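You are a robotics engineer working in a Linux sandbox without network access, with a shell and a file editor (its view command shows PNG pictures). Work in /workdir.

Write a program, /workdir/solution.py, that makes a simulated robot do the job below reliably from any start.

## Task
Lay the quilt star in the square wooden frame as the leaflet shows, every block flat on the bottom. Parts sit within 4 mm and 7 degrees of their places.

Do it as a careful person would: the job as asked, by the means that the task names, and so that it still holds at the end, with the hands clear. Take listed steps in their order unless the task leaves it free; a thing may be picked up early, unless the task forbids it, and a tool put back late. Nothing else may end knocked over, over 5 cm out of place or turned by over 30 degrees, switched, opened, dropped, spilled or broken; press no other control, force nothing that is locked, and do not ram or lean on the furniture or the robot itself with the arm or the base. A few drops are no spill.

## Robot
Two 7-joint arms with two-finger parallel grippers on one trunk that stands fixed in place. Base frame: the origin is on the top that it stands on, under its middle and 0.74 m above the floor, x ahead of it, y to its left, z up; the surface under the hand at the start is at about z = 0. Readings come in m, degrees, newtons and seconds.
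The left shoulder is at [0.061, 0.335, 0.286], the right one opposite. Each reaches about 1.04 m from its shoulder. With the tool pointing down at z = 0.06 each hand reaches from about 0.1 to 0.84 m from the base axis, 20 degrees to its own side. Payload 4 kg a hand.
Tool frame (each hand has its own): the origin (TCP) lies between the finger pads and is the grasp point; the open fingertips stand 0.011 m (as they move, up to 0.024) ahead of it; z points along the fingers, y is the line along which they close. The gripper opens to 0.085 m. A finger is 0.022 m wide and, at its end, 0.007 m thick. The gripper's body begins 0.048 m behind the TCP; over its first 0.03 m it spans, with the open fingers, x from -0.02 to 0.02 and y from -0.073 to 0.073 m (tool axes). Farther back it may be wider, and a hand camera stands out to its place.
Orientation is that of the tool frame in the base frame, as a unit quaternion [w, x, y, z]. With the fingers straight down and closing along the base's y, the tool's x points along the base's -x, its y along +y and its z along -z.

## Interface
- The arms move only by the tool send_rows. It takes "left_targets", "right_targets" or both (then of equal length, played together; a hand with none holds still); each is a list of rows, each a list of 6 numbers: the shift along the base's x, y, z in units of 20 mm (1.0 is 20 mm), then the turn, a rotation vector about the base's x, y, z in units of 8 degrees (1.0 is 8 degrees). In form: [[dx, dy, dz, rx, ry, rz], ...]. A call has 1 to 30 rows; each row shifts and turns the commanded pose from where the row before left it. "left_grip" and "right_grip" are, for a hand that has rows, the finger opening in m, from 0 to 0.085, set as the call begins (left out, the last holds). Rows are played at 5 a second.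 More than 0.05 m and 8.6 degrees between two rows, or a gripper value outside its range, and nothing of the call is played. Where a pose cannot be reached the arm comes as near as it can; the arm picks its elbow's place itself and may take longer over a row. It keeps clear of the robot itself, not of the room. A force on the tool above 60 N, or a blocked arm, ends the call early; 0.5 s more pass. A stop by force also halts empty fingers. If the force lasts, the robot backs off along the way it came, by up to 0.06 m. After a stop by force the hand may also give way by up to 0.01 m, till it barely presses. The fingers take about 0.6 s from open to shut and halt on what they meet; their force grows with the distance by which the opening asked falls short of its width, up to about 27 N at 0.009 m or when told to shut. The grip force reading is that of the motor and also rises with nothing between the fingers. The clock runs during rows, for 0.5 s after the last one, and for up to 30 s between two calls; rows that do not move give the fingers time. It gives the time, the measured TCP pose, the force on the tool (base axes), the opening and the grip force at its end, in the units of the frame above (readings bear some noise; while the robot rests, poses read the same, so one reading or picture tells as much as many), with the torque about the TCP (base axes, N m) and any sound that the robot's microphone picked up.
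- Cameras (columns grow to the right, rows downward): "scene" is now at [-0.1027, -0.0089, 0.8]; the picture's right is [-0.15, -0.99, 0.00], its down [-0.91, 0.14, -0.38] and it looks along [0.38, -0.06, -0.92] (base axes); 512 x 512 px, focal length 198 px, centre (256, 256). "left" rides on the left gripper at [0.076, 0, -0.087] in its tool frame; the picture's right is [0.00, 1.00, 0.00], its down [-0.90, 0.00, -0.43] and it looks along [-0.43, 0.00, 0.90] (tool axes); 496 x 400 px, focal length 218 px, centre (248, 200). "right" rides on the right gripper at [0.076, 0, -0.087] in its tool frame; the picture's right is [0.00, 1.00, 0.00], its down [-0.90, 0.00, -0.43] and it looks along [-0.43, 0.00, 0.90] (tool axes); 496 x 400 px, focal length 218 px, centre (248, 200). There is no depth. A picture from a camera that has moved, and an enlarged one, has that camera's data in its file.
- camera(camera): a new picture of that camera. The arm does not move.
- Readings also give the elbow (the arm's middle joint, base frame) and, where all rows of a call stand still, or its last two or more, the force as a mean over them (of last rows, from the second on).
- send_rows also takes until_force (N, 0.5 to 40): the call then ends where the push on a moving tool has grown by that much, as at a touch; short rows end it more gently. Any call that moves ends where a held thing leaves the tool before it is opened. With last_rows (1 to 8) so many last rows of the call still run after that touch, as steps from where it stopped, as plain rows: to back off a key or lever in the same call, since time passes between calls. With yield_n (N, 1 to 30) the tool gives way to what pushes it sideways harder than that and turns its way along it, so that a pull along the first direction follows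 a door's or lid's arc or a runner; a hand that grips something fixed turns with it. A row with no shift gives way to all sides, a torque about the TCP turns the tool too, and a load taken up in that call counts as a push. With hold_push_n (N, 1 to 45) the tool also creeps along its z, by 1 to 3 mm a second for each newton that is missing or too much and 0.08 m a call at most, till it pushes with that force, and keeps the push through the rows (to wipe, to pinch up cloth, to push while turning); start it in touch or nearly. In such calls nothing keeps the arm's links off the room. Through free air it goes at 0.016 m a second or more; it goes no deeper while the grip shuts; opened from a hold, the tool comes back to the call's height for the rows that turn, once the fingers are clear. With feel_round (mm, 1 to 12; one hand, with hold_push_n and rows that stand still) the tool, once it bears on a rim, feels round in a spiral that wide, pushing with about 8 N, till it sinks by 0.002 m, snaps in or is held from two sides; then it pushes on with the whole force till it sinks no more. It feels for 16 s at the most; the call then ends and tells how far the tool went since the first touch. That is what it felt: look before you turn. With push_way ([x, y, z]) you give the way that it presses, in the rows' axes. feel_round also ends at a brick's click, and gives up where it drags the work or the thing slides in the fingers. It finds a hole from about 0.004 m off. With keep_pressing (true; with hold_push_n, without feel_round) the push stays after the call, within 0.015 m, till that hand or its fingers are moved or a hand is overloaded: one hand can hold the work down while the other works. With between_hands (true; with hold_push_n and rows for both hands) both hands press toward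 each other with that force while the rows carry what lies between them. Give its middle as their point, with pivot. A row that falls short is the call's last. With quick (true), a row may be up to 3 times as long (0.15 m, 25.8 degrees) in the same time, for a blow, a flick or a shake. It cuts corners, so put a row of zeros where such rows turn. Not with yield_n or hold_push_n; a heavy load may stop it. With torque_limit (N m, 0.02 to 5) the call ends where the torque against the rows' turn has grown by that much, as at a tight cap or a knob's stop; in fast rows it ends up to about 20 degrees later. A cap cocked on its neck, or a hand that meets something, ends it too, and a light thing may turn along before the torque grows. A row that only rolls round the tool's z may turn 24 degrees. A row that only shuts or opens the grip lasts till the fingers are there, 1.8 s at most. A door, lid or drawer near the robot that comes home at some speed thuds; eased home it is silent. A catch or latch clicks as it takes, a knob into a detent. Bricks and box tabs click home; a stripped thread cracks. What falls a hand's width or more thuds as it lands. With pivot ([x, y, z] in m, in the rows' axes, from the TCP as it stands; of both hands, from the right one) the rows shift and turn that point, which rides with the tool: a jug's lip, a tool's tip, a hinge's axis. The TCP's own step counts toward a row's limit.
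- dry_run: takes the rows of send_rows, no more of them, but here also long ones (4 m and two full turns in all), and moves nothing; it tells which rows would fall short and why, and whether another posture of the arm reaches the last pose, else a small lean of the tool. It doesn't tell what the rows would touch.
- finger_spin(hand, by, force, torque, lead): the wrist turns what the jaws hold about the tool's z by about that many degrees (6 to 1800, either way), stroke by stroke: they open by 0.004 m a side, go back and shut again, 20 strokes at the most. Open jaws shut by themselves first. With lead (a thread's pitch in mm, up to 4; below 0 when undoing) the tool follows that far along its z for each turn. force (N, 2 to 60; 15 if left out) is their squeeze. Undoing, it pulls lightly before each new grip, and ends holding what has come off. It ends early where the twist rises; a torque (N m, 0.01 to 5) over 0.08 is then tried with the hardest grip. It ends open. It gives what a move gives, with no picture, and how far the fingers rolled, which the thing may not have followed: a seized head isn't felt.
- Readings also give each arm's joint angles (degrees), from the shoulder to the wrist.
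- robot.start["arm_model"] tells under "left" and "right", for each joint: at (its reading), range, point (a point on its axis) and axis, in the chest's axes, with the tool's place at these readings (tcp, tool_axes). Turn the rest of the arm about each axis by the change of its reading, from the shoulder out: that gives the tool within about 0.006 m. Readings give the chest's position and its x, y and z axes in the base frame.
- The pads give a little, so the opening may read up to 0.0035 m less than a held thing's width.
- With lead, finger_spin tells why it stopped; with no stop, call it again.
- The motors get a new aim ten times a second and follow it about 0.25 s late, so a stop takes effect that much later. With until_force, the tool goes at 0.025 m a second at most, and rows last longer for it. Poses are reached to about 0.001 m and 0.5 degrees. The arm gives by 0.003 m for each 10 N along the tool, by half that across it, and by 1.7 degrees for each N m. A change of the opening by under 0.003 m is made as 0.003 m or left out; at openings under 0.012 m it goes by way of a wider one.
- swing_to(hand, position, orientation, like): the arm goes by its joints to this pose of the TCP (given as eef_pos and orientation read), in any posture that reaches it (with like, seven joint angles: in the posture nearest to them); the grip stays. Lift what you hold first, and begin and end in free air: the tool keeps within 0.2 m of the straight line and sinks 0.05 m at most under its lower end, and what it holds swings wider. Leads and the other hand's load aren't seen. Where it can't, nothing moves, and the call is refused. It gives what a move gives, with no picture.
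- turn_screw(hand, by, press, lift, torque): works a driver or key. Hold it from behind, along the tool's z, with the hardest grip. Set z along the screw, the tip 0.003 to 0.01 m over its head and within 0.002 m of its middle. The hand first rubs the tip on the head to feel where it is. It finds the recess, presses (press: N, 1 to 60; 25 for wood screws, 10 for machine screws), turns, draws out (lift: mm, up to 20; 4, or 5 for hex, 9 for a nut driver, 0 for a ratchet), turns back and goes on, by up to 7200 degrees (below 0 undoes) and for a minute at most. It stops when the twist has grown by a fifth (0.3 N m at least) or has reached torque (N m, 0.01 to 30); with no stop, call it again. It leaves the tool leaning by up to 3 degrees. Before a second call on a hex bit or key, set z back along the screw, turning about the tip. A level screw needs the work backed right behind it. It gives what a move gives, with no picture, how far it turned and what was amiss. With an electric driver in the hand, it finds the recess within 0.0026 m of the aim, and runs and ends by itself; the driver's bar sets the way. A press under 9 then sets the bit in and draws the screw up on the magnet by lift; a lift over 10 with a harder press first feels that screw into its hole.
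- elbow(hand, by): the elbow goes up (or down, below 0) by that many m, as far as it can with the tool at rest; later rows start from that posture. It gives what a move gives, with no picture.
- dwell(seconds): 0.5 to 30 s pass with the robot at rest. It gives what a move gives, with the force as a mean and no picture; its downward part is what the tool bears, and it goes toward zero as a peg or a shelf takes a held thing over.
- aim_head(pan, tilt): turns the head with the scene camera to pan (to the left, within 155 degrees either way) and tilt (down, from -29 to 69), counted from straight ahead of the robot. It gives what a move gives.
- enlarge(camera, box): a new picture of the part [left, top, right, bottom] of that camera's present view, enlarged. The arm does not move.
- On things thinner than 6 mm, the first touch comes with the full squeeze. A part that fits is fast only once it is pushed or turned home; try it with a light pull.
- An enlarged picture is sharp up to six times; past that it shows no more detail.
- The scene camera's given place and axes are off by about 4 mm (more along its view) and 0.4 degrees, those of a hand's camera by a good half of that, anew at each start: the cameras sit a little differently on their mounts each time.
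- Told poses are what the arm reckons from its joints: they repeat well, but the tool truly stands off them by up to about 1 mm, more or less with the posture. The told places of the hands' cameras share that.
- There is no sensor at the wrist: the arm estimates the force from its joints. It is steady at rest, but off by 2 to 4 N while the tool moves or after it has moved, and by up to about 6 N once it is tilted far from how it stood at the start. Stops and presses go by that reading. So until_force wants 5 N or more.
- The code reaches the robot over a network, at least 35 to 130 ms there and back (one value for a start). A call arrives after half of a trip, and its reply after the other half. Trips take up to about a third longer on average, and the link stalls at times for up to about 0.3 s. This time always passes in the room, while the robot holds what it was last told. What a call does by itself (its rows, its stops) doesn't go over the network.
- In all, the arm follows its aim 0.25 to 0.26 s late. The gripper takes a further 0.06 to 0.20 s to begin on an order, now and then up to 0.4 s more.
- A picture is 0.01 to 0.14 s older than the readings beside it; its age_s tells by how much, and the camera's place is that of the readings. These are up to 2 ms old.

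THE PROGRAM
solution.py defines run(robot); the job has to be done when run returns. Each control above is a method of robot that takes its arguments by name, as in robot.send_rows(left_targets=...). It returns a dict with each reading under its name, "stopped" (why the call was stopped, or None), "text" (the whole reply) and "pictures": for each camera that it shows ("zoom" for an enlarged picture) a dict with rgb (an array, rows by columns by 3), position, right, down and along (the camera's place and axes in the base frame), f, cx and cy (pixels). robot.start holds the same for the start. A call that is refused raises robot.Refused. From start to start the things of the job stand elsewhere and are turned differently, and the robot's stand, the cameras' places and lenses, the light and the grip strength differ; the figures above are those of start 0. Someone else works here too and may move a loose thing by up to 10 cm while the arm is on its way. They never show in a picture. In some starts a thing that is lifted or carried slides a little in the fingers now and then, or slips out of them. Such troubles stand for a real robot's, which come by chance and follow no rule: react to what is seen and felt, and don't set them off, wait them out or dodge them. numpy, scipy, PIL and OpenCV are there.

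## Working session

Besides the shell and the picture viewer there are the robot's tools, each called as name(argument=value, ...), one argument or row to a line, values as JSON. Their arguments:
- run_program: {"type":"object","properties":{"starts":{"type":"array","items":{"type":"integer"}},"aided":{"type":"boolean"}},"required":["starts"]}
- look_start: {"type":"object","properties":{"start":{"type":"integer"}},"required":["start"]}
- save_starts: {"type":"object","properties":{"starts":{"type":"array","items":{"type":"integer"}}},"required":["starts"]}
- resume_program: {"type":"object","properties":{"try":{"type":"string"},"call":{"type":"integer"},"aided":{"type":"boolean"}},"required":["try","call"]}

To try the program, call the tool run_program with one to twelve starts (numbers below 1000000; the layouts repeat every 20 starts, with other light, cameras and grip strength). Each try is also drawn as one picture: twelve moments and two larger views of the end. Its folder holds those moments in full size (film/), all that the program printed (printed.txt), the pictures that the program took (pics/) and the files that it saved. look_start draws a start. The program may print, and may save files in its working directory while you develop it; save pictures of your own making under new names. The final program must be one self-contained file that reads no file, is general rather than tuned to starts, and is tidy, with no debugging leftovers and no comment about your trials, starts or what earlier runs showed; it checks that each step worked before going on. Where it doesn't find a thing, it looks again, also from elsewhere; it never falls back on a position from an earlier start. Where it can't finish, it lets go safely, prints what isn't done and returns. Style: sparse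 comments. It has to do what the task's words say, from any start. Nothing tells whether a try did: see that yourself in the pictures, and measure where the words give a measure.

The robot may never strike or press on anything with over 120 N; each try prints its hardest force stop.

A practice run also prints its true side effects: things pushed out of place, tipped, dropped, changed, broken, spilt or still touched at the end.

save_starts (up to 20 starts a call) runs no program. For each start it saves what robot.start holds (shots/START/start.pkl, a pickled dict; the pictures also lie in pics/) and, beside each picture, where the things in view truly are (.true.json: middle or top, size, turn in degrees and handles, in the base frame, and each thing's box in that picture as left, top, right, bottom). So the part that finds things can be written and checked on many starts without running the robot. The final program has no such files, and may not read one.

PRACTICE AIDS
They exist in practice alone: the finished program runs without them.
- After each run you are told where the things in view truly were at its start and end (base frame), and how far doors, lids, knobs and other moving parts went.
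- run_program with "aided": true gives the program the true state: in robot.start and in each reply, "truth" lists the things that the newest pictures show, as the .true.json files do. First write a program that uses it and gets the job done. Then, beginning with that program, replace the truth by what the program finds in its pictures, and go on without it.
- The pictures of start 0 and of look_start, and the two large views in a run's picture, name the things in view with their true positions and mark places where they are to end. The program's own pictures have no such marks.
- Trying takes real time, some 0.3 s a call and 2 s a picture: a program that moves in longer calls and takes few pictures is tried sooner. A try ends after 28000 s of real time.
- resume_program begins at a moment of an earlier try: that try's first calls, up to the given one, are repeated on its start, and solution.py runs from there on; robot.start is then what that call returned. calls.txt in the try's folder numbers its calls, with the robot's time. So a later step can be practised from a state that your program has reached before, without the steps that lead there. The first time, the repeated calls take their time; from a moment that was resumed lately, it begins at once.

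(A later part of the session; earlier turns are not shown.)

```bash
cd /workdir && cat src/d_job.py
```

```text
# ---------------------------------------------------------------- the job

CARRY_FOOT = 56 * MM
EMPTY = 5 * MM
LEANS = (0, 10, -10, 20, -20, 30, 38, 45)
BY_WAY_OF_A_REGRIP = 25.0
PATIENCE = 60  # steps without a further block laid
AS_TAKEN = (3 * MM, 0.5 * MM, 0.5 * MM, 0.003, 0.005, 0.01)
SLID = (0.01, 0.5 * MM, 0.01, 0.02, 0.3, 0.02)
NEARLY_KNOWN = (2 * MM, 2 * MM, 0, 0, 0, 0.05)

Grasp = namedtuple("Grasp", "cost arm block held opening blocker")


def way_in(goal, obstacles):
    """(shift, height) pairs: at each level, the shift that is farthest from what begins there. Last, the seat."""
    steps = np.arange(-16, 17) * 0.25 * MM
    shifts = np.array([(x, y, 0) for x in steps for y in steps])
    sizes = np.linalg.norm(shifts, axis=1)
    near = [(round(body.top - goal.foot, 3), gaps(goal, body, shifts)) for body in obstacles]
    near = [(level, gap) for level, gap in near if gap.min() < 3 * MM]
    stages = []
    for level in sorted({level for level, _ in near}, reverse=True):
        room = np.min([gap + (1 * MM if top > level else 0) for top, gap in near if top >= level], axis=0)
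        stages.append((shifts[np.argmax(np.minimum(room, 2.5 * MM) - 0.1 * sizes)], level + 2.5 * MM))
    return stages + [(np.zeros(3), 3 * MM)]


def clearance(pos, rot, gap, others):
    """How far the fingers keep from the table or the nearest of the others, and which that is."""
    points = finger_points(gap) @ rot.T + pos
    rooms = [(body.distance(points).min(), body) for body in others
             if body.kind == "wall" or spacing(body.pos, pos) < 0.08 + body.shape.radius]
    return min(rooms + [(points[:, 2].min(), None)], key=lambda room: room[0])


def opening_for(held, pos, rot, others):
    """The opening that keeps best clear of a block and its neighbours, as (room, nearest neighbour, opening)."""
    best = (-np.inf, None, 0.0)
    for spare in (5 * MM, 3.5 * MM, 2 * MM):
        opening = np.ptp(held.corners[:, 1]) + 2 * spare
        room, nearest = clearance(pos, rot, opening, others)
        if min(room, spare) > best[0] + 0.3 * MM:
            best = (min(room, spare), nearest, opening)
    return best


def backed_off(grasp, room):
    """The tool's pose on its way to a grasp, with the fingertips that far from the block."""
    pos, rot = tool_for(grasp.held, grasp.block)
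    away = unit(UP - rot[2, 1] * rot[:, 1])
    reach = (grasp.block.corners @ away).max() - ((finger_points(grasp.opening) @ rot.T + pos) @ away).min()
    return pos + (reach + room) * away, rot


class Quilt:
    def __init__(self, robot):
        self.robot = robot
        self.arms = [Arm(robot, side) for side in SHOULDER]
        self.frame = None
        self.laid = {}  # by (kind, quarter), in the frame's axes
        self.loose = []
        self.lost = []  # where they were last known to be
        self.vacant = []  # finds that a closer look did not bear out
        self.spots = np.zeros((0, 3))
        self.surveyed = False
        self.inspected = True
        self.head_view = None
        self.head_shift = np.zeros(3)
        self.patience, self.setback = PATIENCE, None

    # What is where

    def in_place(self):
        return [body.out_of(self.frame.pos, self.frame.rot) for body in self.laid.values()]

    def bodies(self, without=None):
        return [body for body in self.loose if body is not without] + self.in_place() + walls(self.frame)

    def known(self, kind):
        return [body for body in self.loose + self.lost + self.in_place() if body.kind == kind]

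    def open_quarters(self, kind):
        return [quarter for quarter in range(4) if (kind, quarter) not in self.laid]

    def over_frame(self, point, margin=0.0):
        return np.abs(self.frame.local(point)[:2]).max() < FRAME_HALF + margin

    def set_frame(self, frame):
        self.frame = like(frame, self.frame or frame)

    def file(self, block):
        """Counts a block as laid if it lies flat on a free seat, else as loose."""
        local = block.into(self.frame.pos, self.frame.rot)
        for quarter in self.open_quarters(block.kind):
            place = seat(block.kind, quarter)
            if (spacing(local.pos, place.pos) < 3 * MM and abs(local.pos[2] - place.pos[2]) < 2.5 * MM
                    and abs(wrap(local.yaw - place.yaw, SYMMETRY[block.kind])) < 5 and block.tilt < 3):
                self.laid[block.kind, quarter] = local
                log("   seen", (block.kind, quarter), (local.pos - place.pos)[:2] @ turn(90 * quarter)[:2, :2] * 1e3, round(wrap(local.yaw - place.yaw, SYMMETRY[block.kind]), 1))
                return
        log("  loose", block.kind, block.pos * 1e3, round(block.yaw), "tilt", round(block.tilt), "foot", round(block.foot * 1e3, 1))
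        self.loose.append(block)

    def lose(self, block):
        self.loose.remove(block)
        self.lost.append(block)

    def loosen(self, block):
        """Counts a block as loose even if it lies on its seat."""
        for key, other in zip(list(self.laid), self.in_place()):
            if np.allclose(other.pos, block.pos):
                del self.laid[key]
                self.loose.append(block)

    def note(self, found):
        """Adds the surest finds that are not known yet, up to four of a kind in all."""
        for body, sureness in distinct(found):
            known = self.known(body.kind)
            doubted = [other for other in self.vacant if other.kind == body.kind]
            if len(known) < 4 and sureness > 0.7 and all(
                    spacing(body.pos, other.pos) > 22 * MM for other in known + doubted):
                unclear = not body.examined and (body.tilt > 1 or self.over_frame(body.pos, 15 * MM))
                (self.lost if unclear else self.loose).append(body)
                log("   noted", body.kind, body.pos * 1e3, round(body.yaw, 1), round(sureness, 2))

    def survey(self):
        """Finds the frame and the loose blocks with the head camera; what it cannot see is remembered."""
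        for arm in sorted(self.arms, key=lambda arm: arm.resting):
            arm.rest()
        if self.head_view is None:
            self.robot.aim_head(pan=0, tilt=62)
            self.head_view = View(self.robot.camera(camera="scene")["pictures"]["scene"])
        views = []
        for y in (0.3, -0.03, -0.36):
            box = self.head_view.box(np.array([0.3, y, 0]), 0.27)
            views.append(View(self.robot.enlarge(camera="scene", box=box)["pictures"]["zoom"]))
            views[-1].eye += self.head_shift
        frames = distinct([item for view in views for item in detect("frame", view, 0.0, others=self.in_place())])
        log("survey frames", [(b.pos * 1e3, round(b.yaw, 1), round(q, 2)) for b, q in frames])
        if not frames and not self.surveyed:
            frames = self.seek_frame()
        if frames and (not self.surveyed or spacing(frames[0][0].pos, self.frame.pos) > 6 * MM):
            self.set_frame(Body.flat("frame", frames[0][0].pos, frames[0][0].yaw, 0.0))
        before, self.loose = self.loose, []
        for kind in ORDER:
            self.note([(body, 2.0 if body.examined else 0.71) for body in before if body.kind == kind]
                      + [item for view in views for item in detect(kind, view)])
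        self.spots = bare_spots(views)
        self.surveyed = True
        return views

    def seek_frame(self):
        for angle, y in itertools.product((0, 90), (0.0, 0.15, -0.15)):
            view = self.overlook(self.arms[0], np.array([0.35, y, 0.0]), angle, 0.21, 0.4)
            frames = detect("frame", view, 0.0)
            if frames:
                return frames
        raise Trouble("the frame was not found")

    def search(self, kind):
        """Looks with the hand cameras at what the head cannot see, then for a block that does not lie flat."""
        count = len(self.known(kind))

        def turned_up():
            return len(self.known(kind)) > count

        views = self.survey()
        viewpoints = ((0.35, 0.40, 100), (0.34, 0.36, -60), (0.25, 0.1, -110), (0.42, 0.25, 0))
        arms = self.arms if kind in ("square", "yellow") else self.arms[::-1]
        for arm, (x, y, facing) in itertools.product(arms, viewpoints):
            if turned_up():
                return
            self.make_way(arm)
            side = np.sign(arm.shoulder[1])
            route = arm.route(np.array([x, side * y, 0.19]), tool(side * facing, 15))
            if arm.strain(*route[-1]) < 8 and arm.can_follow(route):
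                arm.travel(route, 0.085)
                views.append(arm.look())
                self.note(detect(kind, views[-1], others=self.bodies()))
        if not turned_up():
            self.note([item for view in views
                       for item in locate(kind, [view], lambda place: 0 < place[0] < 0.52, self.bodies())])
        if not turned_up():
            self.vacant = []
            self.patience -= PATIENCE // 5
            raise Trouble(f"a {kind} block was not found")

    def frame_lost(self):
        self.surveyed, self.inspected = False, not self.laid
        return Trouble("the frame is not where it was")

    def measure_frame(self, view, also=()):
        level = Body.flat("frame", self.frame.pos, self.frame.yaw, 0.0)
        others = self.in_place() + self.loose + list(also)
        frame, agreement, _ = fit_rim(level, view, (0.004, 0.004, 0.001, 0, 0, 0.03), 5 * MM, others)
        log("  frame", (frame.pos - level.pos) * 1e3, round(wrap(frame.yaw - level.yaw), 2), round(agreement, 2), round(_, 2))
        rivals = detect("frame", view, 0.0, others=others)[:1] if agreement < 0.75 else []
        if agreement < 0.35 or any(spacing(rival.pos, frame.pos) > 5 * MM for rival, _ in rivals):
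            raise self.frame_lost()
        self.set_frame(frame)

    def overlook(self, arm, place, angle, height, radius):
        """A view from over a place, or from as near as the arm gets, with the hand at an angle to the arm."""
        for ahead, share in itertools.product((0, 0.04, 0.08, 0.12), (1, 0.5)):
            pos = at_height(place, height) + ahead * heading(0)
            facing = arm.azimuth(pos) + share * angle
            pos -= 0.025 * heading(facing)
            span = spacing(pos, arm.shoulder)
            pos += (np.clip(span, NEAREST, 0.67) - span) * heading(arm.azimuth(pos))
            route = arm.route(pos, tool(facing))
            if arm.strain(pos, tool(facing)) < 8 and arm.can_follow(route):
                arm.travel(route, 0.085 if arm.gap < 0.03 else None)
                break
        return arm.look(place, radius)

    def make_way(self, arm):
        """Rests the other arm, and sees to it that this one's camera is calibrated."""
        for other in self.arms:
            if other is not arm:
                other.rest()
        if arm.camera_error is not None:
            return
        views = [self.overlook(arm, self.frame.pos, angle * np.sign(arm.shoulder[1]), height, 0.15)
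                 for angle, height in ((90, 0.2), (0, 0.16), (-90, 0.2))]
        arm.camera_error, frame = calibrate(views)
        if arm.camera_error is None:
            raise self.frame_lost()
        shift = frame.pos - self.frame.pos
        log("calibrated", arm.side, arm.camera_error * 1e3, shift * 1e3)
        if not self.head_shift.any() and np.linalg.norm(shift) < 22 * MM:
            self.head_shift = shift
            self.spots[:, :2] += shift[:2]
            for body in self.loose:
                body.pos += shift
        self.set_frame(frame)

    def inspect(self):
        """Measures the frame and all that has been laid in it."""
        arm = min(self.arms, key=lambda arm: arm.resting)
        self.make_way(arm)
        angle = np.clip(wrap(facing_of(arm.rot) - arm.azimuth(self.frame.pos)), -100, 100)
        view = self.overlook(arm, self.frame.pos, angle, 0.16, 0.135)
        self.measure_frame(view)
        self.inspected = True
        for key in list(self.laid):
            before = self.laid.pop(key).out_of(self.frame.pos, self.frame.rot)
            body, agreement, in_view = fit(before, [view], NEARLY_KNOWN, 3 * MM, self.bodies())
            if agreement < 0.7: log("  weak", key, round(agreement, 2), round(in_view, 2))
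            if in_view < 0.2:
                self.file(before)
            elif agreement > 0.6:
                self.file(body)
            else:
                self.lost.append(before)

    def on_a_floor(self, body, views, others, slack, least):
        """The block as lying flat on the table, in a tray or in the frame, or None if that agrees too little."""
        options = [(least, None)]
        for floor in (FRAME_FLOOR,) if self.over_frame(body.pos) else (0.0, TRAY_FLOOR):
            level = floor + HEIGHT[body.kind] / 2
            if body.tilt < 9 and abs(level - body.pos[2]) < slack:
                place = views[0].unproject(views[0].project(body.pos), level)
                flat, agreement, _ = fit(Body.flat(body.kind, place, body.yaw, floor), views, LYING, 2 * MM, others)
                options.append((agreement - 10 * abs(level - body.pos[2]), flat))
        return max(options, key=lambda option: option[0])[1]

    def look_around(self, arm, block):
        """Looks from three sides; returns what is most like the block near its place, and how sure that is."""
        views = [self.overlook(arm, block.pos, angle, 0.15, 0.13) for angle in (-75, 0, 75)]
        for other in [body for body in self.loose if spacing(body.pos, block.pos) < 0.09 and not body.examined]:
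            body, agreement, in_view = fit_lying(other, views, self.bodies(without=other))
            log("  neighbour", other.kind, (body.pos - other.pos) * 1e3, round(agreement, 2), round(in_view, 2))
            if agreement > 0.6:
                other.pos, other.rot = body.pos, body.rot
            elif in_view > 0.3:
                self.lose(other)
        others = self.bodies()
        body, sureness, in_view = fit_lying(block, views, others)
        if sureness < 0.8 or in_view < 0.4 or body.tilt > 1 or any(
                np.linalg.norm(body.pos - other.pos) < 14 * MM for other in others if other.kind == body.kind):
            found = locate(block.kind, views, lambda place: spacing(place, block.pos) < 0.14, others)
            body, sureness = found[0] if found else (block, 0.0)
        log("relocate", block.kind, block.pos * 1e3, body.pos * 1e3, round(body.tilt), round(sureness, 2))
        return self.on_a_floor(body, views, others, 5 * MM, sureness - 0.15) or body, sureness

    def relocate(self):
        """Finds a block that fell, was moved or was not made out."""
        block = self.lost[-1]
        arm = min(self.arms, key=lambda arm: abs(spacing(block.pos, arm.shoulder) - 0.45) + 0.15 * arm.resting)
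        self.make_way(arm)
        self.lost.pop()
        body, sureness = self.look_around(arm, block)
        if 0.4 < sureness < 0.9 and spacing(body.pos, block.pos) > 0.04:
            body, sureness = self.look_around(arm, body)
        if sureness > 0.58:
< truncated lines 299-359 >
...*linear_sum_assignment(costs)), key=lambda pair: costs[pair])
        log("choose", kind, blocks[row].pos * 1e3, round(blocks[row].yaw), quarters[column], costs.round(1).tolist())
        return blocks[row], ways[row][column][1], quarters[column]

    # Taking

    def find_again(self, arm, block):
        """Measures a block from just above it; None if it does not lie as was thought."""
        views = [arm.look(block.pos, 0.07)]
        others = self.bodies(without=block)
        if block.examined:
            body, agreement, in_view = fit(block, views, NEARLY_KNOWN, 3 * MM, others)
            log("  check", (body.pos - block.pos) * 1e3, round(wrap(body.yaw - block.yaw), 1), round(agreement, 2), round(in_view, 2))
            return block if in_view < 0.3 else body if agreement > 0.5 else None
        body, agreement, in_view = fit_lying(block, views, others)
        log("  look", (body.pos - block.pos) * 1e3, round(wrap(body.yaw - block.yaw), 1), "foot", round(body.foot * 1e3, 1), round(agreement, 2), round(in_view, 2))
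        flat = self.on_a_floor(body, views, others, 3 * MM, 0.8)
        clear = flat and agreement > 0.92 and in_view > 0.8 and block.kind != "triangle"
        if agreement > 0.5 and not clear and self.step_aside(arm):
            views.append(arm.look(body.pos, 0.06))
            body, agreement, in_view = fit_lying(body, views, others)
            log("  second look foot", round(body.foot * 1e3, 1), round(agreement, 2))
            flat = self.on_a_floor(body, views, others, 4 * MM, agreement - 0.15)
        return flat if agreement > 0.8 and in_view > 0.45 else None

    def step_aside(self, arm):
        """Shifts the hand for a view from another direction."""
        for angle in (180, 135, -135, 90, -90):
            pos = arm.aim[0] + 0.06 * heading(facing_of(arm.rot) + angle) + 0.02 * UP
            line = arm.line(arm.aim, pos, arm.aim[1], 0.02)
            if np.isfinite(arm.strain(pos, arm.aim[1])) and arm.can_follow(line):
                arm.go(line)
                return True
        return False

    def within_reach(self, grasp):
        self.make_way(grasp.arm)
        route = grasp.arm.route(*backed_off(grasp, 28 * MM))
        return grasp.arm.can_follow(route + grasp.arm.line(route[-1], *tool_for(grasp.held, grasp.block)))

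    def take(self, grasp):
        """Returns whether the block is in the hand; if not, the choice has to be made anew."""
        arm, block = grasp.arm, grasp.block
        log("take", arm.side, block.pos * 1e3, round(facing_of(tool_for(grasp.held, block)[1])), "slant", round(slant_of(tool_for(grasp.held, block)[1])), "cost", round(grasp.cost, 1), "open", grasp.opening)
        arm.travel(arm.route(*backed_off(grasp, 28 * MM)), grasp.opening)
        found = self.find_again(arm, block)
        if found is None:
            self.lose(block)
            return False
        moved = spacing(found.pos, block.pos) > 15 * MM or abs(wrap(found.yaw - block.yaw)) > 8
        block.pos, block.rot = found.pos, found.rot
        if moved:
            return False
        pos, rot = tool_for(grasp.held, block)
        _, _, opening = opening_for(grasp.held, pos, rot, self.bodies(without=block))
        over = backed_off(grasp, 8 * MM)
        across = arm.line(arm.aim, *backed_off(grasp, 28 * MM), 0.02)
        arm.go(across + arm.line(across[-1], *over, 0.008), opening)
        stopped = arm.follow(arm.line(over, pos + 0.8 * (over[0] - arm.pos), rot, 0.004), until_force=8)
        if stopped and (arm.pos - pos) @ unit(over[0] - pos) > 3 * MM:
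            self.lose(block)
            arm.back_off()
            raise arm.failure((pos, rot), "the fingers met something")
        arm.grip(0.0)
        if abs(arm.gap - np.ptp(grasp.held.corners[:, 1])) > 2.5 * MM:
            self.lose(block)
            arm.release()
            raise arm.failure((pos, rot), "the grip missed")
        middle = block.into(arm.pos, arm.rot).pos
        arm.held = Body(block.kind, (middle[0], grasp.held.pos[1], middle[2]), grasp.held.rot)
        arm.taken_at = (pos, rot)
        self.loose.remove(block)
        return True

    # Carrying and laying

    def carry_route(self, arm, target):
        height = max(arm.aim[0][2] - arm.held.out_of(*arm.aim).foot, tool_for(arm.held, target)[0][2] - target.foot)
        foot = max([CARRY_FOOT] + [body.top + 9 * MM for body in self.loose])
        return arm.route(*tool_for(arm.held, target), height + foot, 0.03)

    def measure_held(self, arm):
        """Finds how the block sits between the fingers; returns whether it was made out."""
        before = arm.load
        view = arm.look(before.pos, 0.048)
        others = self.bodies()
        body, agreement, _ = fit(before, [view], AS_TAKEN, 3 * MM, others, arm.rot)
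        log("  held", arm.rot.T @ (body.pos - before.pos) * 1e3, arm.rot.T @ Rotation.from_matrix(body.rot @ before.rot.T).as_rotvec(degrees=True), round(agreement, 2))
        if agreement < 0.88:
            starts = [before.moved(shift * MM * arm.rot[:, 0], pitch * arm.rot[:, 1])
                      for shift in (0, -6, 6) for pitch in (0, -0.3, 0.3)]
            slid, better, _ = max((fit(start, [view], SLID, 7 * MM, others, arm.rot) for start in starts),
                                  key=lambda result: result[1])
            log("  SLID?", arm.rot.T @ (slid.pos - before.pos) * 1e3, arm.rot.T @ Rotation.from_matrix(slid.rot @ before.rot.T).as_rotvec(degrees=True), round(better, 2))
            if better > agreement + 0.1:
                body, agreement = slid, better
        if agreement > 0.6:
            arm.held = body.into(arm.pos, arm.rot)
        return agreement > 0.6

    def lay(self, arm, quarter):
        kind = arm.held.kind
        _, goal = self.best_turn(arm, arm.held, quarter)
        clear = max([body.top for body in self.laid.values()] + [FRAME_RIM / 2]) - goal.foot + 8 * MM
        stages = way_in(goal, list(self.laid.values()) + walls(Body("frame", np.zeros(3), np.eye(3))))
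        log("lay", kind, quarter, [((s[:2] @ turn(90 * quarter)[:2, :2] * 1e3).round(2).tolist(), round(h * 1e3)) for s, h in stages])

        def at(shift=0.0, height=0.0):
            return goal.moved(shift + height * UP).out_of(self.frame.pos, self.frame.rot)

        route = self.carry_route(arm, at(stages[0][0], clear))
        if not arm.can_follow(route):
            raise Trouble("a seat is out of reach")
        arm.go(route)
        for attempt in range(4):
            if not self.measure_held(arm):
                raise Trouble("the block in the hand was not made out")
            self.measure_frame(arm.look(), [arm.load])
            pos, rot = tool_for(arm.held, at())
            if slant_of(rot) > 20 or clearance(pos, rot, arm.gap + 7 * MM, self.bodies())[0] < -0.5 * MM:
                raise Trouble("the block sits too badly in the fingers")
            nudge = 0.8 * MM * heading(goal.yaw + 90 + 180 * attempt) * (attempt > 1)
            force = 7 + 2 * attempt
            arm.lag = np.zeros(4)
            previous, stopped = stages[0][0], arm.lead([at(stages[0][0], clear)], 0.005, force)
            for shift, height in stages:
                shift = shift + nudge * (height > 3 * MM)
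                stopped = (stopped or arm.lead([at(previous, height), at(shift, height)], 0.003, force)
                           or arm.settle(at(shift, height), force))
                previous = shift
            if not stopped:
                arm.lead([at(previous, -2.5 * MM)], 0.0013, force)
            local = arm.load.into(self.frame.pos, self.frame.rot)
            log("  down", (local.pos - goal.pos) @ turn(90 * quarter) * 1e3, round(wrap(local.yaw - goal.yaw), 2), bool(stopped))
            if arm.gap < EMPTY:
                raise Trouble("the block slipped out")
            if local.pos[2] - goal.pos[2] < 2 * MM:
                self.laid[kind, quarter] = Body(kind, at_height(local.pos, goal.pos[2]), turn(local.yaw))
                self.inspected = False
                arm.release()
                return
            arm.go(arm.line(arm.aim, at_height(arm.aim[0], route[-1][0][2]), arm.aim[1], 0.006))
        for body in self.in_place():
            if gaps(at(), body, np.zeros((1, 3)))[0] < -1 * MM:
                self.loosen(body)
        raise arm.failure(route[-1], "a block does not go in")

    def places_aside(self, arm):
        """Poses on bare wood for the held block, the handiest first."""
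        block, others = arm.load, self.bodies()
        kind, radius = block.kind, block.shape.radius
        from_frame = radius + (0 if self.surveyed else 0.1)
        spots = []
        for x, y, bare in self.spots:
            place = np.array([x, y, 0.015])
            room = min([bare - radius] + [body.distance(place) - radius - 8 * MM for body in others])
            if room > -6 * MM and not self.over_frame(place, from_frame) and 0.2 < spacing(place, arm.shoulder) < 0.68:
                spots.append((max(0, 8 * MM - room) * 500 + 3 * spacing(place, block.pos), place))
        spots = sorted(spots, key=lambda spot: spot[0])[:240:2]
        options = []
        for (cost, place), rot, yaw in itertools.product(spots, ways_down(arm.held), range(0, 360, 30)):
            target = Body.standing(kind, place, turn(block.yaw + yaw) @ rot, TRAY_FLOOR)
            pose = tool_for(arm.held, target)
            cost += arm.strain(*pose)
            if np.isfinite(cost):
                options.append((cost, target, pose))
        options.sort(key=lambda option: option[0])
        quarters = self.open_quarters(kind)
        rated = []
        for cost, target, pose in options[:20] + options[20::len(options) // 60 + 1]:
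            if clearance(*pose, arm.gap + 7 * MM, others)[0] > 3 * MM:
                ways = self.direct_ways(Body.flat(kind, target.pos, target.yaw, TRAY_FLOOR), quarters)
                rated.append((cost + min(way[0] for way in ways), target))
        log("  places", len(spots), len(options), len(rated), min([r[0] for r in rated] + [99]))
        return [target for _, target in sorted(rated, key=lambda option: option[0])]

    def put_down(self, arm, depth):
        arm.follow(arm.line(arm.aim, arm.aim[0] - depth * UP, arm.aim[1], 0.003), until_force=6)
        block = arm.load
        if block.tilt > 10 or block.foot > TRAY_FLOOR + 4 * MM:
            self.lost.append(block)
        else:
            self.loose.append(Body.flat(block.kind, block.pos, block.yaw, np.clip(block.foot, 0, TRAY_FLOOR)))
        arm.release()

    def set_aside(self, arm):
        """Puts the held block down where it is easy to take again."""
        for target in self.places_aside(arm)[:20]:
            route = self.carry_route(arm, target.moved(14 * MM * UP))
            pos, rot = tool_for(arm.held, target)
            way_out = arm.way_back(pos - TRAY_FLOOR * UP, rot)
            if arm.can_follow(route + way_out + [(at_height(way_out[-1][0], TRAVEL_HEIGHT), rot)]):
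                log("aside", target.pos * 1e3, round(target.yaw), "tilt", round(target.tilt))
                arm.go(route)
                self.put_down(arm, 26 * MM)
                return
        self.put_down(arm, arm.load.foot + 5 * MM)
        raise arm.failure(arm.taken_at, "there is no free spot")

    def regrip(self, block):
        """Sets a block aside with any hold that there is room for, or first the block that is in the way."""
        self.survey()
        block = min(self.loose, key=lambda body: np.linalg.norm(body.pos - block.pos), default=None)
        if block is None or self.lost:
            return
        for _ in range(3):
            grasp = next(filter(self.within_reach, self.all_grasps(block)[:12]), None)
            if grasp is None:
                raise Trouble(f"a {block.kind} block is out of reach")
            if grasp.blocker is None:
                break
            block = grasp.blocker
            log("blocked by", block.kind, block.pos * 1e3)
            self.loosen(block)
        if self.take(grasp):
            self.set_aside(grasp.arm)

    # The whole

    def unfold(self):
        """Brings both arms low and into the elbow-up posture."""
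        for arm in self.arms:
            inward = max(0, arm.pos[0] - 0.38) * heading(arm.azimuth(arm.pos))
            arm.go(arm.line(arm.aim, at_height(arm.pos - inward, min(arm.pos[2], 0.21)), arm.rot))
        for arm in self.arms[::-1] + self.arms:
            if not arm.resting:
                arm.resting = arm.swing(*arm.rest_pose())

    def free_hands(self):
        for arm in self.arms:
            if arm.halted:
                arm.get_clear()
            if arm.held is not None:
                arm.grip(0.0)
                if arm.gap > EMPTY:
                    if arm.load.tilt < 20:
                        self.measure_held(arm)
                    self.set_aside(arm)
                else:
                    self.lost.append(Body.flat(arm.held.kind, arm.load.pos, arm.load.yaw, TRAY_FLOOR))
                    self.inspected, arm.held = not self.laid, None

    def step(self):
        self.free_hands()
        kind = next((kind for kind in ORDER if self.open_quarters(kind)), None)
        if not self.surveyed:
            self.survey()
        elif self.lost:
            self.relocate()
        elif not self.inspected:
            self.inspect()
        elif not any(body.kind == kind for body in self.loose):
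            self.search(kind)
        else:
            block, grasp, quarter = self.choose(kind)
            if grasp is None:
                self.regrip(block)
            elif self.within_reach(grasp) and self.take(grasp):
                self.lay(grasp.arm, quarter)

    def work(self):
        self.unfold()
        most = 0
        while (len(self.laid) < 16 or not self.inspected) and self.patience > 0:
            try:
                self.step()
            except (Trouble, self.robot.Refused) as trouble:
                log("TROUBLE", trouble)
                self.setback = trouble
            self.patience = PATIENCE if len(self.laid) > most else self.patience - 1
            most = max(most, len(self.laid))

    def finish(self):
        for arm in self.arms:
            try:
                if arm.held is not None:
                    self.put_down(arm, arm.load.foot + 5 * MM)
                arm.rest()
            except (Trouble, self.robot.Refused) as trouble:
                print(f"The {arm.side} arm did not get clear: {trouble}.")
        missing = [f"{len(self.open_quarters(kind))} {kind}" for kind in ORDER if self.open_quarters(kind)]
        if missing:
            print(f"Not done. Blocks not in their places: {', '.join(missing)}. Last setback: {self.setback}.")
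        else:
            print("The star is laid." if self.inspected else "The star is laid, but the last look at it failed.")


def run(robot):
    log(start=robot)
    quilt = Quilt(robot)
    try:
        quilt.work()
    finally:
        quilt.finish()
```

```bash
cd /workdir && sed -n 92,152p src/b_vision.py; echo -------; sed -n 296,364p src/d_job.py
```

```text
    edges = []
    for a, b in sides(ring(inset(OUTLINE["triangle"], CHAMFER / 3), near)[::-1 if near > 0 else 1]):
        across = 2 * near * UP
        pixels = view.project(body.world([a, b, a - across]))
        width = (pixels[2] - pixels[0]) @ outward_normals(pixels)[0]
        if width > 3:
            edges += [(a, b, width / 2), (a - across, b - across, width / 2)]
        else:
            edges.append((a - across / 2 * (width > 0), b - across / 2 * (width > 0), np.inf))
    if body.tilt > 15:
        edges += [(a, b, 40) for a, b, _ in outer_edges(body, view) if abs(a[2] - b[2]) > 10 * MM]
        ridge = ring(OUTLINE["triangle"], near)[np.argmax(OUTLINE["triangle"] @ body.rot[2, :2])]
        edges.append((ridge, ridge * (1, 1, -1), 40))
    return edges


def visible_edges(body, view):
    """(start, end, room) in the body's axes; room is how many pixels off the next edge begins, if one is near."""
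    return {"rim": rim_edges, "triangle": triangle_edges}.get(body.kind, outer_edges)(body, view)


def edge_points(body, view):
    edges = visible_edges(body, view)
    ends = [view.project(body.world([a, b])) for a, b, _ in edges]
    lengths = np.array([np.linalg.norm(pixels[1] - pixels[0]) for pixels in ends])
    step = max(min(5.0, lengths.sum() / 48), min(lengths.sum(), 4000) / 200, 1.0)
    rows = [np.zeros((0, 6))]
    for (a, b, room), pixels, length in zip(edges, ends, lengths):
        count = min(int(length / step), 200)
        if count >= 2:
            shares = (np.arange(count) + 1) / (count + 1)
            rows.append(np.hstack([a + shares[:, None] * (b - a),
                                   np.tile([*outward_normals(pixels)[0], room], (count, 1))]))
    rows = np.vstack(rows)
    return rows[:, :3], rows[:, 3:5], rows[:, 5]


class Edges:
    """Where a body's edges are found in a view, within `reach` of where they should be."""

    def __init__(self, body, view, reach, others=()):
        self.view = view
        points, normals, room = edge_points(body, view)
        world = body.world(points)
        lifted = world + 2.5 * MM * (view.eye - world) / np.linalg.norm(view.eye - world, axis=1)[:, None]
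        clear = view.shows(lifted, others, 0.3 * MM)
        self.share_in_view = clear.mean() if len(clear) else 0.0
        for other in others:
            if other.kind == body.kind != "triangle":
                clear &= ~other.hides(view.eye, 3 * world - 2 * view.eye, 1 * MM)
        self.tried = int(clear.sum())
        points, normals, room, world = points[clear], normals[clear], room[clear], world[clear]
        found, offsets = np.zeros(0, bool), np.zeros(0)
        pixels = view.project(world)
        if self.tried:
            span = np.clip(np.minimum(reach * view.scale(world), room), 2.0, 40.0)
            found, offsets = self._search(body.kind, pixels, normals, span, np.isfinite(room))
        self.points, self.normals = points[found], normals[found]
        self.pixels = (pixels + offsets[:, None] * normals)[found]

    def _search(self, kind, pixels, normals, span, either_way):
-------
        if 0.4 < sureness < 0.9 and spacing(body.pos, block.pos) > 0.04:
            body, sureness = self.look_around(arm, body)
        if sureness > 0.58:
            body.examined = True
            self.file(body)
        else:
            self.vacant.append(block)
            self.search(block.kind)

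    # Choosing

    def grasps(self, block, holds, penalty=0):
        others = self.bodies(without=block)
        found = []
        for held in holds:
            pos, rot = tool_for(held, block)
            costs = [(arm.strain(pos, rot) + 0.7 * arm.resting + penalty, arm) for arm in self.arms]
            costs = [(cost, arm) for cost, arm in costs if np.isfinite(cost)]
            if costs and ways_down(held):
                room, nearest, opening = opening_for(held, pos, rot, others)
                tight = max(0, 3.5 - room / MM) * 0.5 + min(3, max(0, 1.0 - room / MM)) * 12
                blocker = nearest if room < 0 and nearest is not None and nearest.kind in ORDER else None
                found += [Grasp(cost + tight, arm, block, held, opening, blocker) for cost, arm in costs]
        return found

    def all_grasps(self, block):
        holds = [side_hold(block.kind, facing, lean) for facing in FACINGS[block.kind] for lean in LEANS]
        if block.tilt > 35:
            holds += [face_hold(block, sign, lean) for sign in (1, -1) for lean in (0, 15, -15, 30)]
        corners = [side_hold(block.kind, facing, lean) for facing in BY_CORNERS[block.kind] for lean in (0, 15, 30)]
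        return sorted(self.grasps(block, holds) + self.grasps(block, corners, 5), key=lambda grasp: grasp.cost)

    def best_turn(self, arm, held, quarter):
        """The easiest of the block's equal turns on its seat, as (cost, goal in the frame's axes)."""
        place = seat(held.kind, quarter)
        goals = [place.moved(0, np.radians(angle) * UP) for angle in range(0, 360, SYMMETRY[held.kind])]
        costs = [arm.strain(*tool_for(held, goal.out_of(self.frame.pos, self.frame.rot))) for goal in goals]
        return min(costs), goals[int(np.argmin(costs))]

    def direct_ways(self, block, quarters):
        """For each quarter, the cheapest (cost, grasp) that takes the block there in one go."""
        grasps = self.grasps(block, [side_hold(block.kind, facing, 0) for facing in FACINGS[block.kind]])
        ways = []
        for quarter in quarters:
            options = [(grasp.cost + self.best_turn(grasp.arm, grasp.held, quarter)[0], grasp)
                       for grasp in grasps if grasp.blocker is None]
            ways.append(min([(BY_WAY_OF_A_REGRIP, None)] + options, key=lambda way: way[0]))
        return ways

    def choose(self, kind):
        """The next block, its grasp and its quarter; no grasp if it has to be set aside first."""
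        quarters = self.open_quarters(kind)
        blocks = [body for body in self.loose if body.kind == kind]
        strays = [body for body in self.loose if self.over_frame(body.pos, 15 * MM)
                  or body.kind == kind and (body.tilt > 4 or body.foot > FRAME_FLOOR)]
        if strays:
            blocks = [max(strays, key=lambda body: body.top)]
            if blocks[0].kind != kind:
                return blocks[0], None, None
        ways = [self.direct_ways(block, quarters) for block in blocks]
        costs = np.array([[cost for cost, _ in row] for row in ways])
        if strays:
            costs += [30 * spacing(seat(kind, quarter).pos, self.frame.local(blocks[0].pos)) for quarter in quarters]
        row, column = min(zip(*linear_sum_assignment(costs)), key=lambda pair: costs[pair])
        log("choose", kind, blocks[row].pos * 1e3, round(blocks[row].yaw), quarters[column], costs.round(1).tolist())
        return blocks[row], ways[row][column][1], quarters[column]

    # Taking
```

```bash
cd /workdir && cat src/c_arm.py; cat dev/t8.py; cat dev/par.sh; cat dev/lib.py; cat dev/build.py; cat dev/ed.py; nproc
```

```text
# ---------------------------------------------------------------- moving

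UPPER_ARM, FOREARM, HAND_LENGTH = 0.4208, 0.3143, 0.3095
JOINT_SIGNS = {"left": (-1, 1, 1, 1, 1, 1, 1), "right": (1, 1, -1, 1, -1, 1, -1)}
SHOULDER = {"left": np.array([0.06, 0.33, 0.286]), "right": np.array([0.06, -0.33, 0.286])}
REST = {"left": np.array([0.21, 0.62, 0.18]), "right": np.array([0.49, -0.43, 0.17])}
NEAREST, FARTHEST, WRIST_ROLL, WRIST_BEND = 0.275, 0.71, 135, 112
RIGHT_LIMIT = -0.46  # a wall stands on that side
TRAVEL_HEIGHT = 0.105
MOST_LAG = (3 * MM, 3 * MM, 3 * MM, 1.5)


class Trouble(Exception):
    """A step did not work."""


def wrist_of(pos, rot):
    return pos - HAND_LENGTH * rot[:, 2]


class Arm:
    def __init__(self, robot, side):
        self.robot, self.side, self.shoulder = robot, side, SHOULDER[side]
        self.camera_error = None
        self.held, self.taken_at = None, None
        self.lag = np.zeros(4)
        self.resting = self.halted = False
        self.failures = []
        self._read(robot.start, aim_there=True)
        self.lens = View(robot.start["pictures"][side])
        self.lens.eye, self.lens.axes = self.rot.T @ (self.lens.eye - self.pos), self.rot.T @ self.lens.axes

    def _read(self, reply, aim_there):
        w, x, y, z = reply[self.side + "_orientation"]
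        self.pos = np.array(reply[self.side + "_eef_pos"], float)
        self.rot = Rotation.from_quat([x, y, z, w]).as_matrix()
        self.gap, self.elbow = reply[self.side + "_finger_gap"], reply[self.side + "_elbow"]
        if aim_there:
            self.aim = (self.pos, self.rot)

    def azimuth(self, pos):
        return bearing(pos - self.shoulder)

    def roll(self, pos, rot):
        return wrap(facing_of(rot) - self.azimuth(wrist_of(pos, rot)))

    def elbow_for(self, wrist, swing=0.0):
        """The elbow's place, swung to the right from the top of its circle."""
        span, along = np.linalg.norm(wrist - self.shoulder), unit(wrist - self.shoulder)
        ahead = (UPPER_ARM ** 2 + span ** 2 - FOREARM ** 2) / (2 * span)
        outward = turn(swing, along) @ unit(UP - along[2] * along)
        return self.shoulder + ahead * along + np.sqrt(max(UPPER_ARM ** 2 - ahead ** 2, 0)) * outward

    def posture(self, pos, rot):
        """The joint angles with the elbow up."""
        wrist = wrist_of(pos, rot)
        elbow = self.elbow_for(wrist)
        angles, axes = [], np.eye(3)
        for link in (elbow - self.shoulder, wrist - elbow, rot[:, 2]):
            link = axes.T @ unit(link)
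            angles += [bearing(link), np.degrees(np.arccos(np.clip(link[2], -1, 1)))]
            axes = axes @ turn(angles[-2]) @ turn(angles[-1], (0, 1, 0))
        return np.array(angles + [bearing(-axes.T @ rot[:, 0])]) * JOINT_SIGNS[self.side]

    def strain(self, pos, rot):
        """Zero for an easy pose; more near the arm's limits, the trunk or the room, and where a move has failed."""
        wrist, camera, roll = wrist_of(pos, rot), pos + rot @ CAMERA, self.roll(pos, rot)
        span = spacing(wrist, self.shoulder)
        if (not NEAREST - 0.005 < span < FARTHEST or abs(roll) > WRIST_ROLL or camera[2] < 0.07
                or slant_of(rot) > MOST_SLANT + 1 or wrist[1] < min(RIGHT_LIMIT, pos[1] - 0.03)):
            return np.inf
        elbow = self.elbow_for(wrist, 0.33 * roll + 60 * rot[:, 2] @ heading(self.azimuth(wrist) + 90))
        hand = pos + np.array([(0, 0.04, -0.07), (0, -0.04, -0.07), (0.06, 0, -0.09), (0, 0, -0.2)]) @ rot.T
        room = min(spacing(point, post) for point in hand for post in (*SHOULDER.values(), (0.01, 0))) - 0.085
        room = min(room, *((spacing(wrist, shoulder) - 0.14) / 3 for shoulder in SHOULDER.values()))
        if room < 0 or unit(wrist - elbow) @ rot[:, 2] < np.cos(np.radians(WRIST_BEND)):
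            return np.inf
        excess = (span - 0.66) / 2, 0.03 - room, camera[0] - 0.535, wrist[0] - 0.5, 2 * (RIGHT_LIMIT - elbow[1])
        failed = sum(cost for p, r, cost in self.failures if spacing(p, pos) < 15 * MM and np.trace(r.T @ rot) > 2.98)
        return (max(0, abs(roll) - 70) / 50) ** 2 + slant_of(rot) / 10 + 60 * np.maximum(excess, 0).sum() + failed

    def failure(self, pose, why, cost=15):
        self.failures.append((*pose, cost))
        log("FAIL", self.side, pose[0] * 1e3, round(facing_of(pose[1])), why)
        return Trouble(why)

    def line(self, start, pos, rot, step=0.04):
        """Poses along a straight line, bent around the shoulder, with the wrist turned the way that it can go."""
        begin, turned = start
        first, last = facing_of(turned), facing_of(rot)
        wrists = wrist_of(*start), wrist_of(pos, rot)
        sweep = wrap(last - first)
        if abs(sweep) > 30:
            before, after = (self.azimuth(wrist) for wrist in wrists)
            sweep = after + wrap(last - after) - before - wrap(first - before)
        slant = turn(-first) @ turned
        tilt = Rotation.from_matrix(turn(-last) @ rot @ slant.T).as_rotvec()
        nearest = min(NEAREST + 0.01, *(spacing(wrist, self.shoulder) for wrist in wrists))
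        count = int(max(np.linalg.norm(pos - begin) / step, np.hypot(sweep, np.degrees(np.linalg.norm(tilt))) / 8)) + 1
        while True:
            poses = []
            for share in np.arange(1, count + 1) / count:
                p = begin + share * (pos - begin)
                r = turn(first + share * sweep) @ Rotation.from_rotvec(share * tilt).as_matrix() @ slant
                wrist = wrist_of(p, r)
                poses.append((p + max(0, nearest - spacing(wrist, self.shoulder)) * heading(self.azimuth(wrist)), r))
            if np.linalg.norm(np.diff([begin] + [p for p, _ in poses], axis=0), axis=1).max() < 0.048:
                return poses
            count += 1

    def route(self, pos, rot, height=TRAVEL_HEIGHT, step=0.04):
        """Up to `height`, across, and down."""
        poses = [self.aim]
        if self.aim[0][2] < height - 2 * MM:
            poses += self.line(self.aim, at_height(self.aim[0], height), self.aim[1], 0.02)
            poses.append(poses[-1])
        poses += self.line(poses[-1], at_height(pos, max(height, pos[2])), rot, step)
        if pos[2] < height - 0.1 * MM:
            poses += [poses[-1]] + self.line(poses[-1], pos, rot, 0.02)
        return poses[1:]

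    def _rows(self, poses):
        return [[*map(float, (p - before) / 0.02),
                 *map(float, Rotation.from_matrix(r @ turned.T).as_rotvec(degrees=True) / 8)]
                for (before, turned), (p, r) in zip([self.aim] + poses, poses)]

    def can_follow(self, poses):
        every = len(poses) // 30 + 1
        rows = self._rows(poses[(len(poses) - 1) % every::every])
        text = self.robot.dry_run(**{self.side + "_targets": rows})["text"]
        if "fall short" in text:
            self.failures.append((*poses[-1], 30))
            log("dry", self.side, poses[-1][0] * 1e3, round(facing_of(poses[-1][1])), round(slant_of(poses[-1][1])), text[:150])
        return "fall short" not in text

    def follow(self, poses, gap=None, **options):
        """Returns why the arm was stopped, or None."""
        self.resting = False
        if gap is not None:
            options[self.side + "_grip"] = float(np.clip(gap, 0, 0.085))
        for first in range(0, len(poses), 30):
            part = poses[first:first + 30]
            reply = self.robot.send_rows(**{self.side + "_targets": self._rows(part)}, **options)
            self.aim = part[-1]
            self._read(reply, aim_there=bool(reply["stopped"]))
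            log("  go", self.side[0], reply["t"], "aim", part[-1][0] * 1e3, "err", (self.pos - part[-1][0]) * 1e3, Rotation.from_matrix(self.rot @ part[-1][1].T).as_rotvec(degrees=True), "F", reply[self.side + "_ft_force"], "gap", self.gap, "j7", reply[self.side + "_joint angles"][6], "el", np.array(reply[self.side + "_elbow"]) * 100, (reply["stopped"] or "")[:75], [l for l in reply["text"].split("\n") if "sound" in l or "heard" in l] or "")
            if reply["stopped"]:
                return reply["stopped"]
            if np.linalg.norm(self.pos - self.aim[0]) > 8 * MM:
                self.aim = (self.pos, self.rot)
                return "the arm fell short"
        return None

    def go(self, poses, gap=None):
        stopped = self.follow(poses, gap)
        if stopped and "left the tool" in stopped:
            raise Trouble("a block slipped out")
        if stopped:
            self.halted = True
            raise self.failure(poses[-1], stopped)

    def travel(self, route, gap=None):
        """Goes somewhere empty-handed, and raises the elbow again if it has sagged."""
        self.go(route, gap)
        if np.linalg.norm(self.pos - self.aim[0]) > 3 * MM:
            self.aim = (self.pos, self.aim[1])
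        sag = self.elbow_for(wrist_of(*self.aim))[2] - self.elbow[2]
        if sag > 0.04 and abs(self.roll(*self.aim)) < 60 and slant_of(self.rot) < 20:
            reply = self.robot.elbow(hand=self.side, by=float(sag))
            self._read(reply, aim_there=bool(reply["stopped"]))
            log("  elbow", self.side[0], round(sag, 2), np.array(self.elbow) * 100, (self.pos - self.aim[0]) * 1e3)

    def lead(self, targets, step, force):
        """Takes the held block through the targets, allowing for the arm's lag."""
        poses = [self.aim]
        for target in targets:
            goal = tool_for(self.held, target.moved(self.lag[:3], np.radians(self.lag[3]) * UP))
            poses += self.line(poses[-1], *goal, step)
        return self.follow(poses[1:], until_force=force)

    def settle(self, target, force):
        """Works off what the joints' friction leaves between the held block and a target."""
        for _ in range(4):
            load = self.load
            miss = np.append(target.pos - load.pos, wrap(target.yaw - load.yaw))
            log("    miss", miss * (1e3, 1e3, 1e3, 1))
            if np.hypot(*miss[:2]) < 0.5 * MM and abs(miss[2]) < 1 * MM and abs(miss[3]) < 0.45:
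                break
            self.lag = np.clip(self.lag + 0.9 * miss, -np.array(MOST_LAG), MOST_LAG)
            stopped = self.lead([target], 0.003, force)
            if stopped:
                return stopped
        return None

    def grip(self, gap):
        self.follow([self.aim], gap)

    def release(self):
        self.held = None
        self.grip(self.gap + 7 * MM)
        self.back_off()

    def way_back(self, pos, rot):
        return self.line((pos, rot), pos - 24 * MM * rot[:, 2], rot, 0.007)

    def back_off(self):
        self.go(self.way_back(*self.aim))

    def get_clear(self):
        """Finds a way up from where the arm came to a halt."""
        for shift in [0] + [0.06 * heading(angle) for angle in range(0, 360, 45)]:
            line = self.line(self.aim, at_height(self.aim[0] + shift, max(self.aim[0][2], 0.12)), self.aim[1], 0.015)
            if self.can_follow(line):
                self.halted = False
                return self.go(line)

    def swing(self, pos, rot):
        x, y, z, w = map(float, Rotation.from_matrix(rot).as_quat())
        try:
            reply = self.robot.swing_to(hand=self.side, position=[*map(float, pos)],
                                        orientation=[w, x, y, z], like=[*map(float, self.posture(pos, rot))])
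        except self.robot.Refused:
            log("swing refused")
            return False
        self._read(reply, aim_there=True)
        log("swing", self.side, reply["t"], self.pos * 1e3, reply["stopped"], reply[self.side + "_joint angles"])
        return not reply["stopped"]

    def rest_pose(self):
        return REST[self.side], tool(self.azimuth(REST[self.side]))

    def rest(self):
        if not self.resting:
            self.travel(self.route(*self.rest_pose()))
            self.resting = True

    def look(self, point=None, radius=None):
        """A picture from the hand camera, enlarged around a point if one is given."""
        if point is None:
            picture = self.robot.camera(camera=self.side)["pictures"][self.side]
        else:
            box = self.lens.box(self.rot.T @ (point - self.pos), radius)
            picture = self.robot.enlarge(camera=self.side, box=box)["pictures"]["zoom"]
        view = View(picture, hand_parts(self.pos, self.rot, self.gap))
        return view if self.camera_error is None else view.correct(self.camera_error)

    @property
    def load(self):
        return self.held.out_of(self.pos, self.rot)
import sys,time; sys.path.insert(0,'/workdir/dev')
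from lib import *
for f in sys.argv[1:]:
    c=case(f); b=c['body']; t=time.time()
    r=locate(b.kind,c['views'],lambda p: spacing(p,b.pos)<0.13,c['others'])
    c['result']=(r[0][0].kind,r[0][0].pos,r[0][0].rot,None) if r else None
    if r: pickle.dump(dict(pickle.load(open(f,'rb')),result=c['result']),open('/tmp/x/'+f.split('/')[1]+'_'+f.split('/')[2][:-6]+'%02d.pkl'%min(99,r[0][1]*100),'wb'))
    print(f[5:].replace('/case',''), '%.0fs'%(time.time()-t), [(round(spacing(x.pos,b.pos)*1e3),'t%d'%x.tilt,'f%d'%(x.foot*1e3),round(q,2)) for x,q in r[:2]],flush=True)
(python3 $1 $(sed -n '1~2p' /tmp/l.txt) > /tmp/o1.txt &  python3 $1 $(sed -n '2~2p' /tmp/l.txt) > /tmp/o2.txt; wait); sort /tmp/o1.txt /tmp/o2.txt | sed 's/np.float64//g; s/012_start//; s/_locate//'
import json, glob, os, numpy as np
from PIL import Image
_src=''.join(open(f).read() for f in sorted(glob.glob('/workdir/src/[a-z]_*.py')))
def log(*a,**k): pass
exec(compile(_src,'sol','exec'))
def load(path):
    p=json.load(open(path.replace('.png','.json')))
    p['rgb']=np.array(Image.open(path).convert('RGB'))
    return p
def truth(s):
    T=json.load(open(f'/workdir/shots/{s%20}/pics/000_scene.true.json'))['things']
    out=[]
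    for t in T:
        k=[k for k in ('frame','square','triangle','yellow','red') if k in t['name']]
        if k: out.append(Body.flat(k[0],t['centre'],t['yaw'],t['foot_top_z'][0]))
    return out
def overlay(view,bodies,scale=1,col=(0,255,255),im=None):
    if im is None: im=cv2.resize(view.rgb.clip(0,255).astype(np.uint8),None,fx=scale,fy=scale,interpolation=cv2.INTER_CUBIC)
    for b in bodies:
        for p,q,_ in visible_edges(b,view):
            px=view.project(b.world([p,q]))*scale-0.5
            cv2.polylines(im,[np.round(px.clip(-1e4,1e4)*16).astype(np.int32)],False,col,1,cv2.LINE_AA,4)
    return im
def mont(ims,cols,out='/tmp/m.png'):
    w=max(i.shape[1] for i in ims); h=max(i.shape[0] for i in ims)
    W=np.zeros((h*((len(ims)+cols-1)//cols),w*cols,3),np.uint8)
    for j,im in enumerate(ims): W[(j//cols)*h:(j//cols)*h+im.shape[0],(j%cols)*w:(j%cols)*w+im.shape[1]]=im
    Image.fromarray(W).save(out)
import pickle
def unpack(t): return Body(t[0],t[1],t[2],None if t[3] is None else Shape(t[3]))
def case(path):
    c=pickle.load(open(path,'rb'))
    c['body']=unpack(c['body']); c['result']=unpack(c['result']); c['others']=[unpack(o) for o in c['others']]
    c['views']=[View(dict(v,rgb=cv2.imdecode(v['jpg'],1)),[unpack(o) for o in v['screens']]) for v in c['views']]
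    return c
import glob, re, sys
src=''.join(open(f).read() for f in sorted(glob.glob('/workdir/src/[a-z]_*.py')))
if len(sys.argv)>1 and sys.argv[1]=='final':
    src=''.join(l for l in src.splitlines(True) if not re.match(r'\s*(if .*: )?log\(',l))
else:
    src+=open('/workdir/dev/devlog.py').read()
    for extra in sys.argv[1:]: src+=open(extra).read()
compile(src,'solution.py','exec')
open('/workdir/solution.py','w').write(src)
print(len(src.splitlines()),'lines')
import os
def sub(path,old,new,count=1):
    s=open(os.path.join('/workdir/src',path)).read()
    assert s.count(old)>=1, ('missing',path,old[:60])
    assert count!=1 or s.count(old)==1, ('ambiguous',path,old[:60])
    open(os.path.join('/workdir/src',path),'w').write(s.replace(old,new))
def between(path,a,b,new):
    s=open(os.path.join('/workdir/src',path)).read()
    i=s.index(a); j=s.index(b,i) if b else len(s)
    open(os.path.join('/workdir/src',path),'w').write(s[:i]+new+s[j:])
2
```

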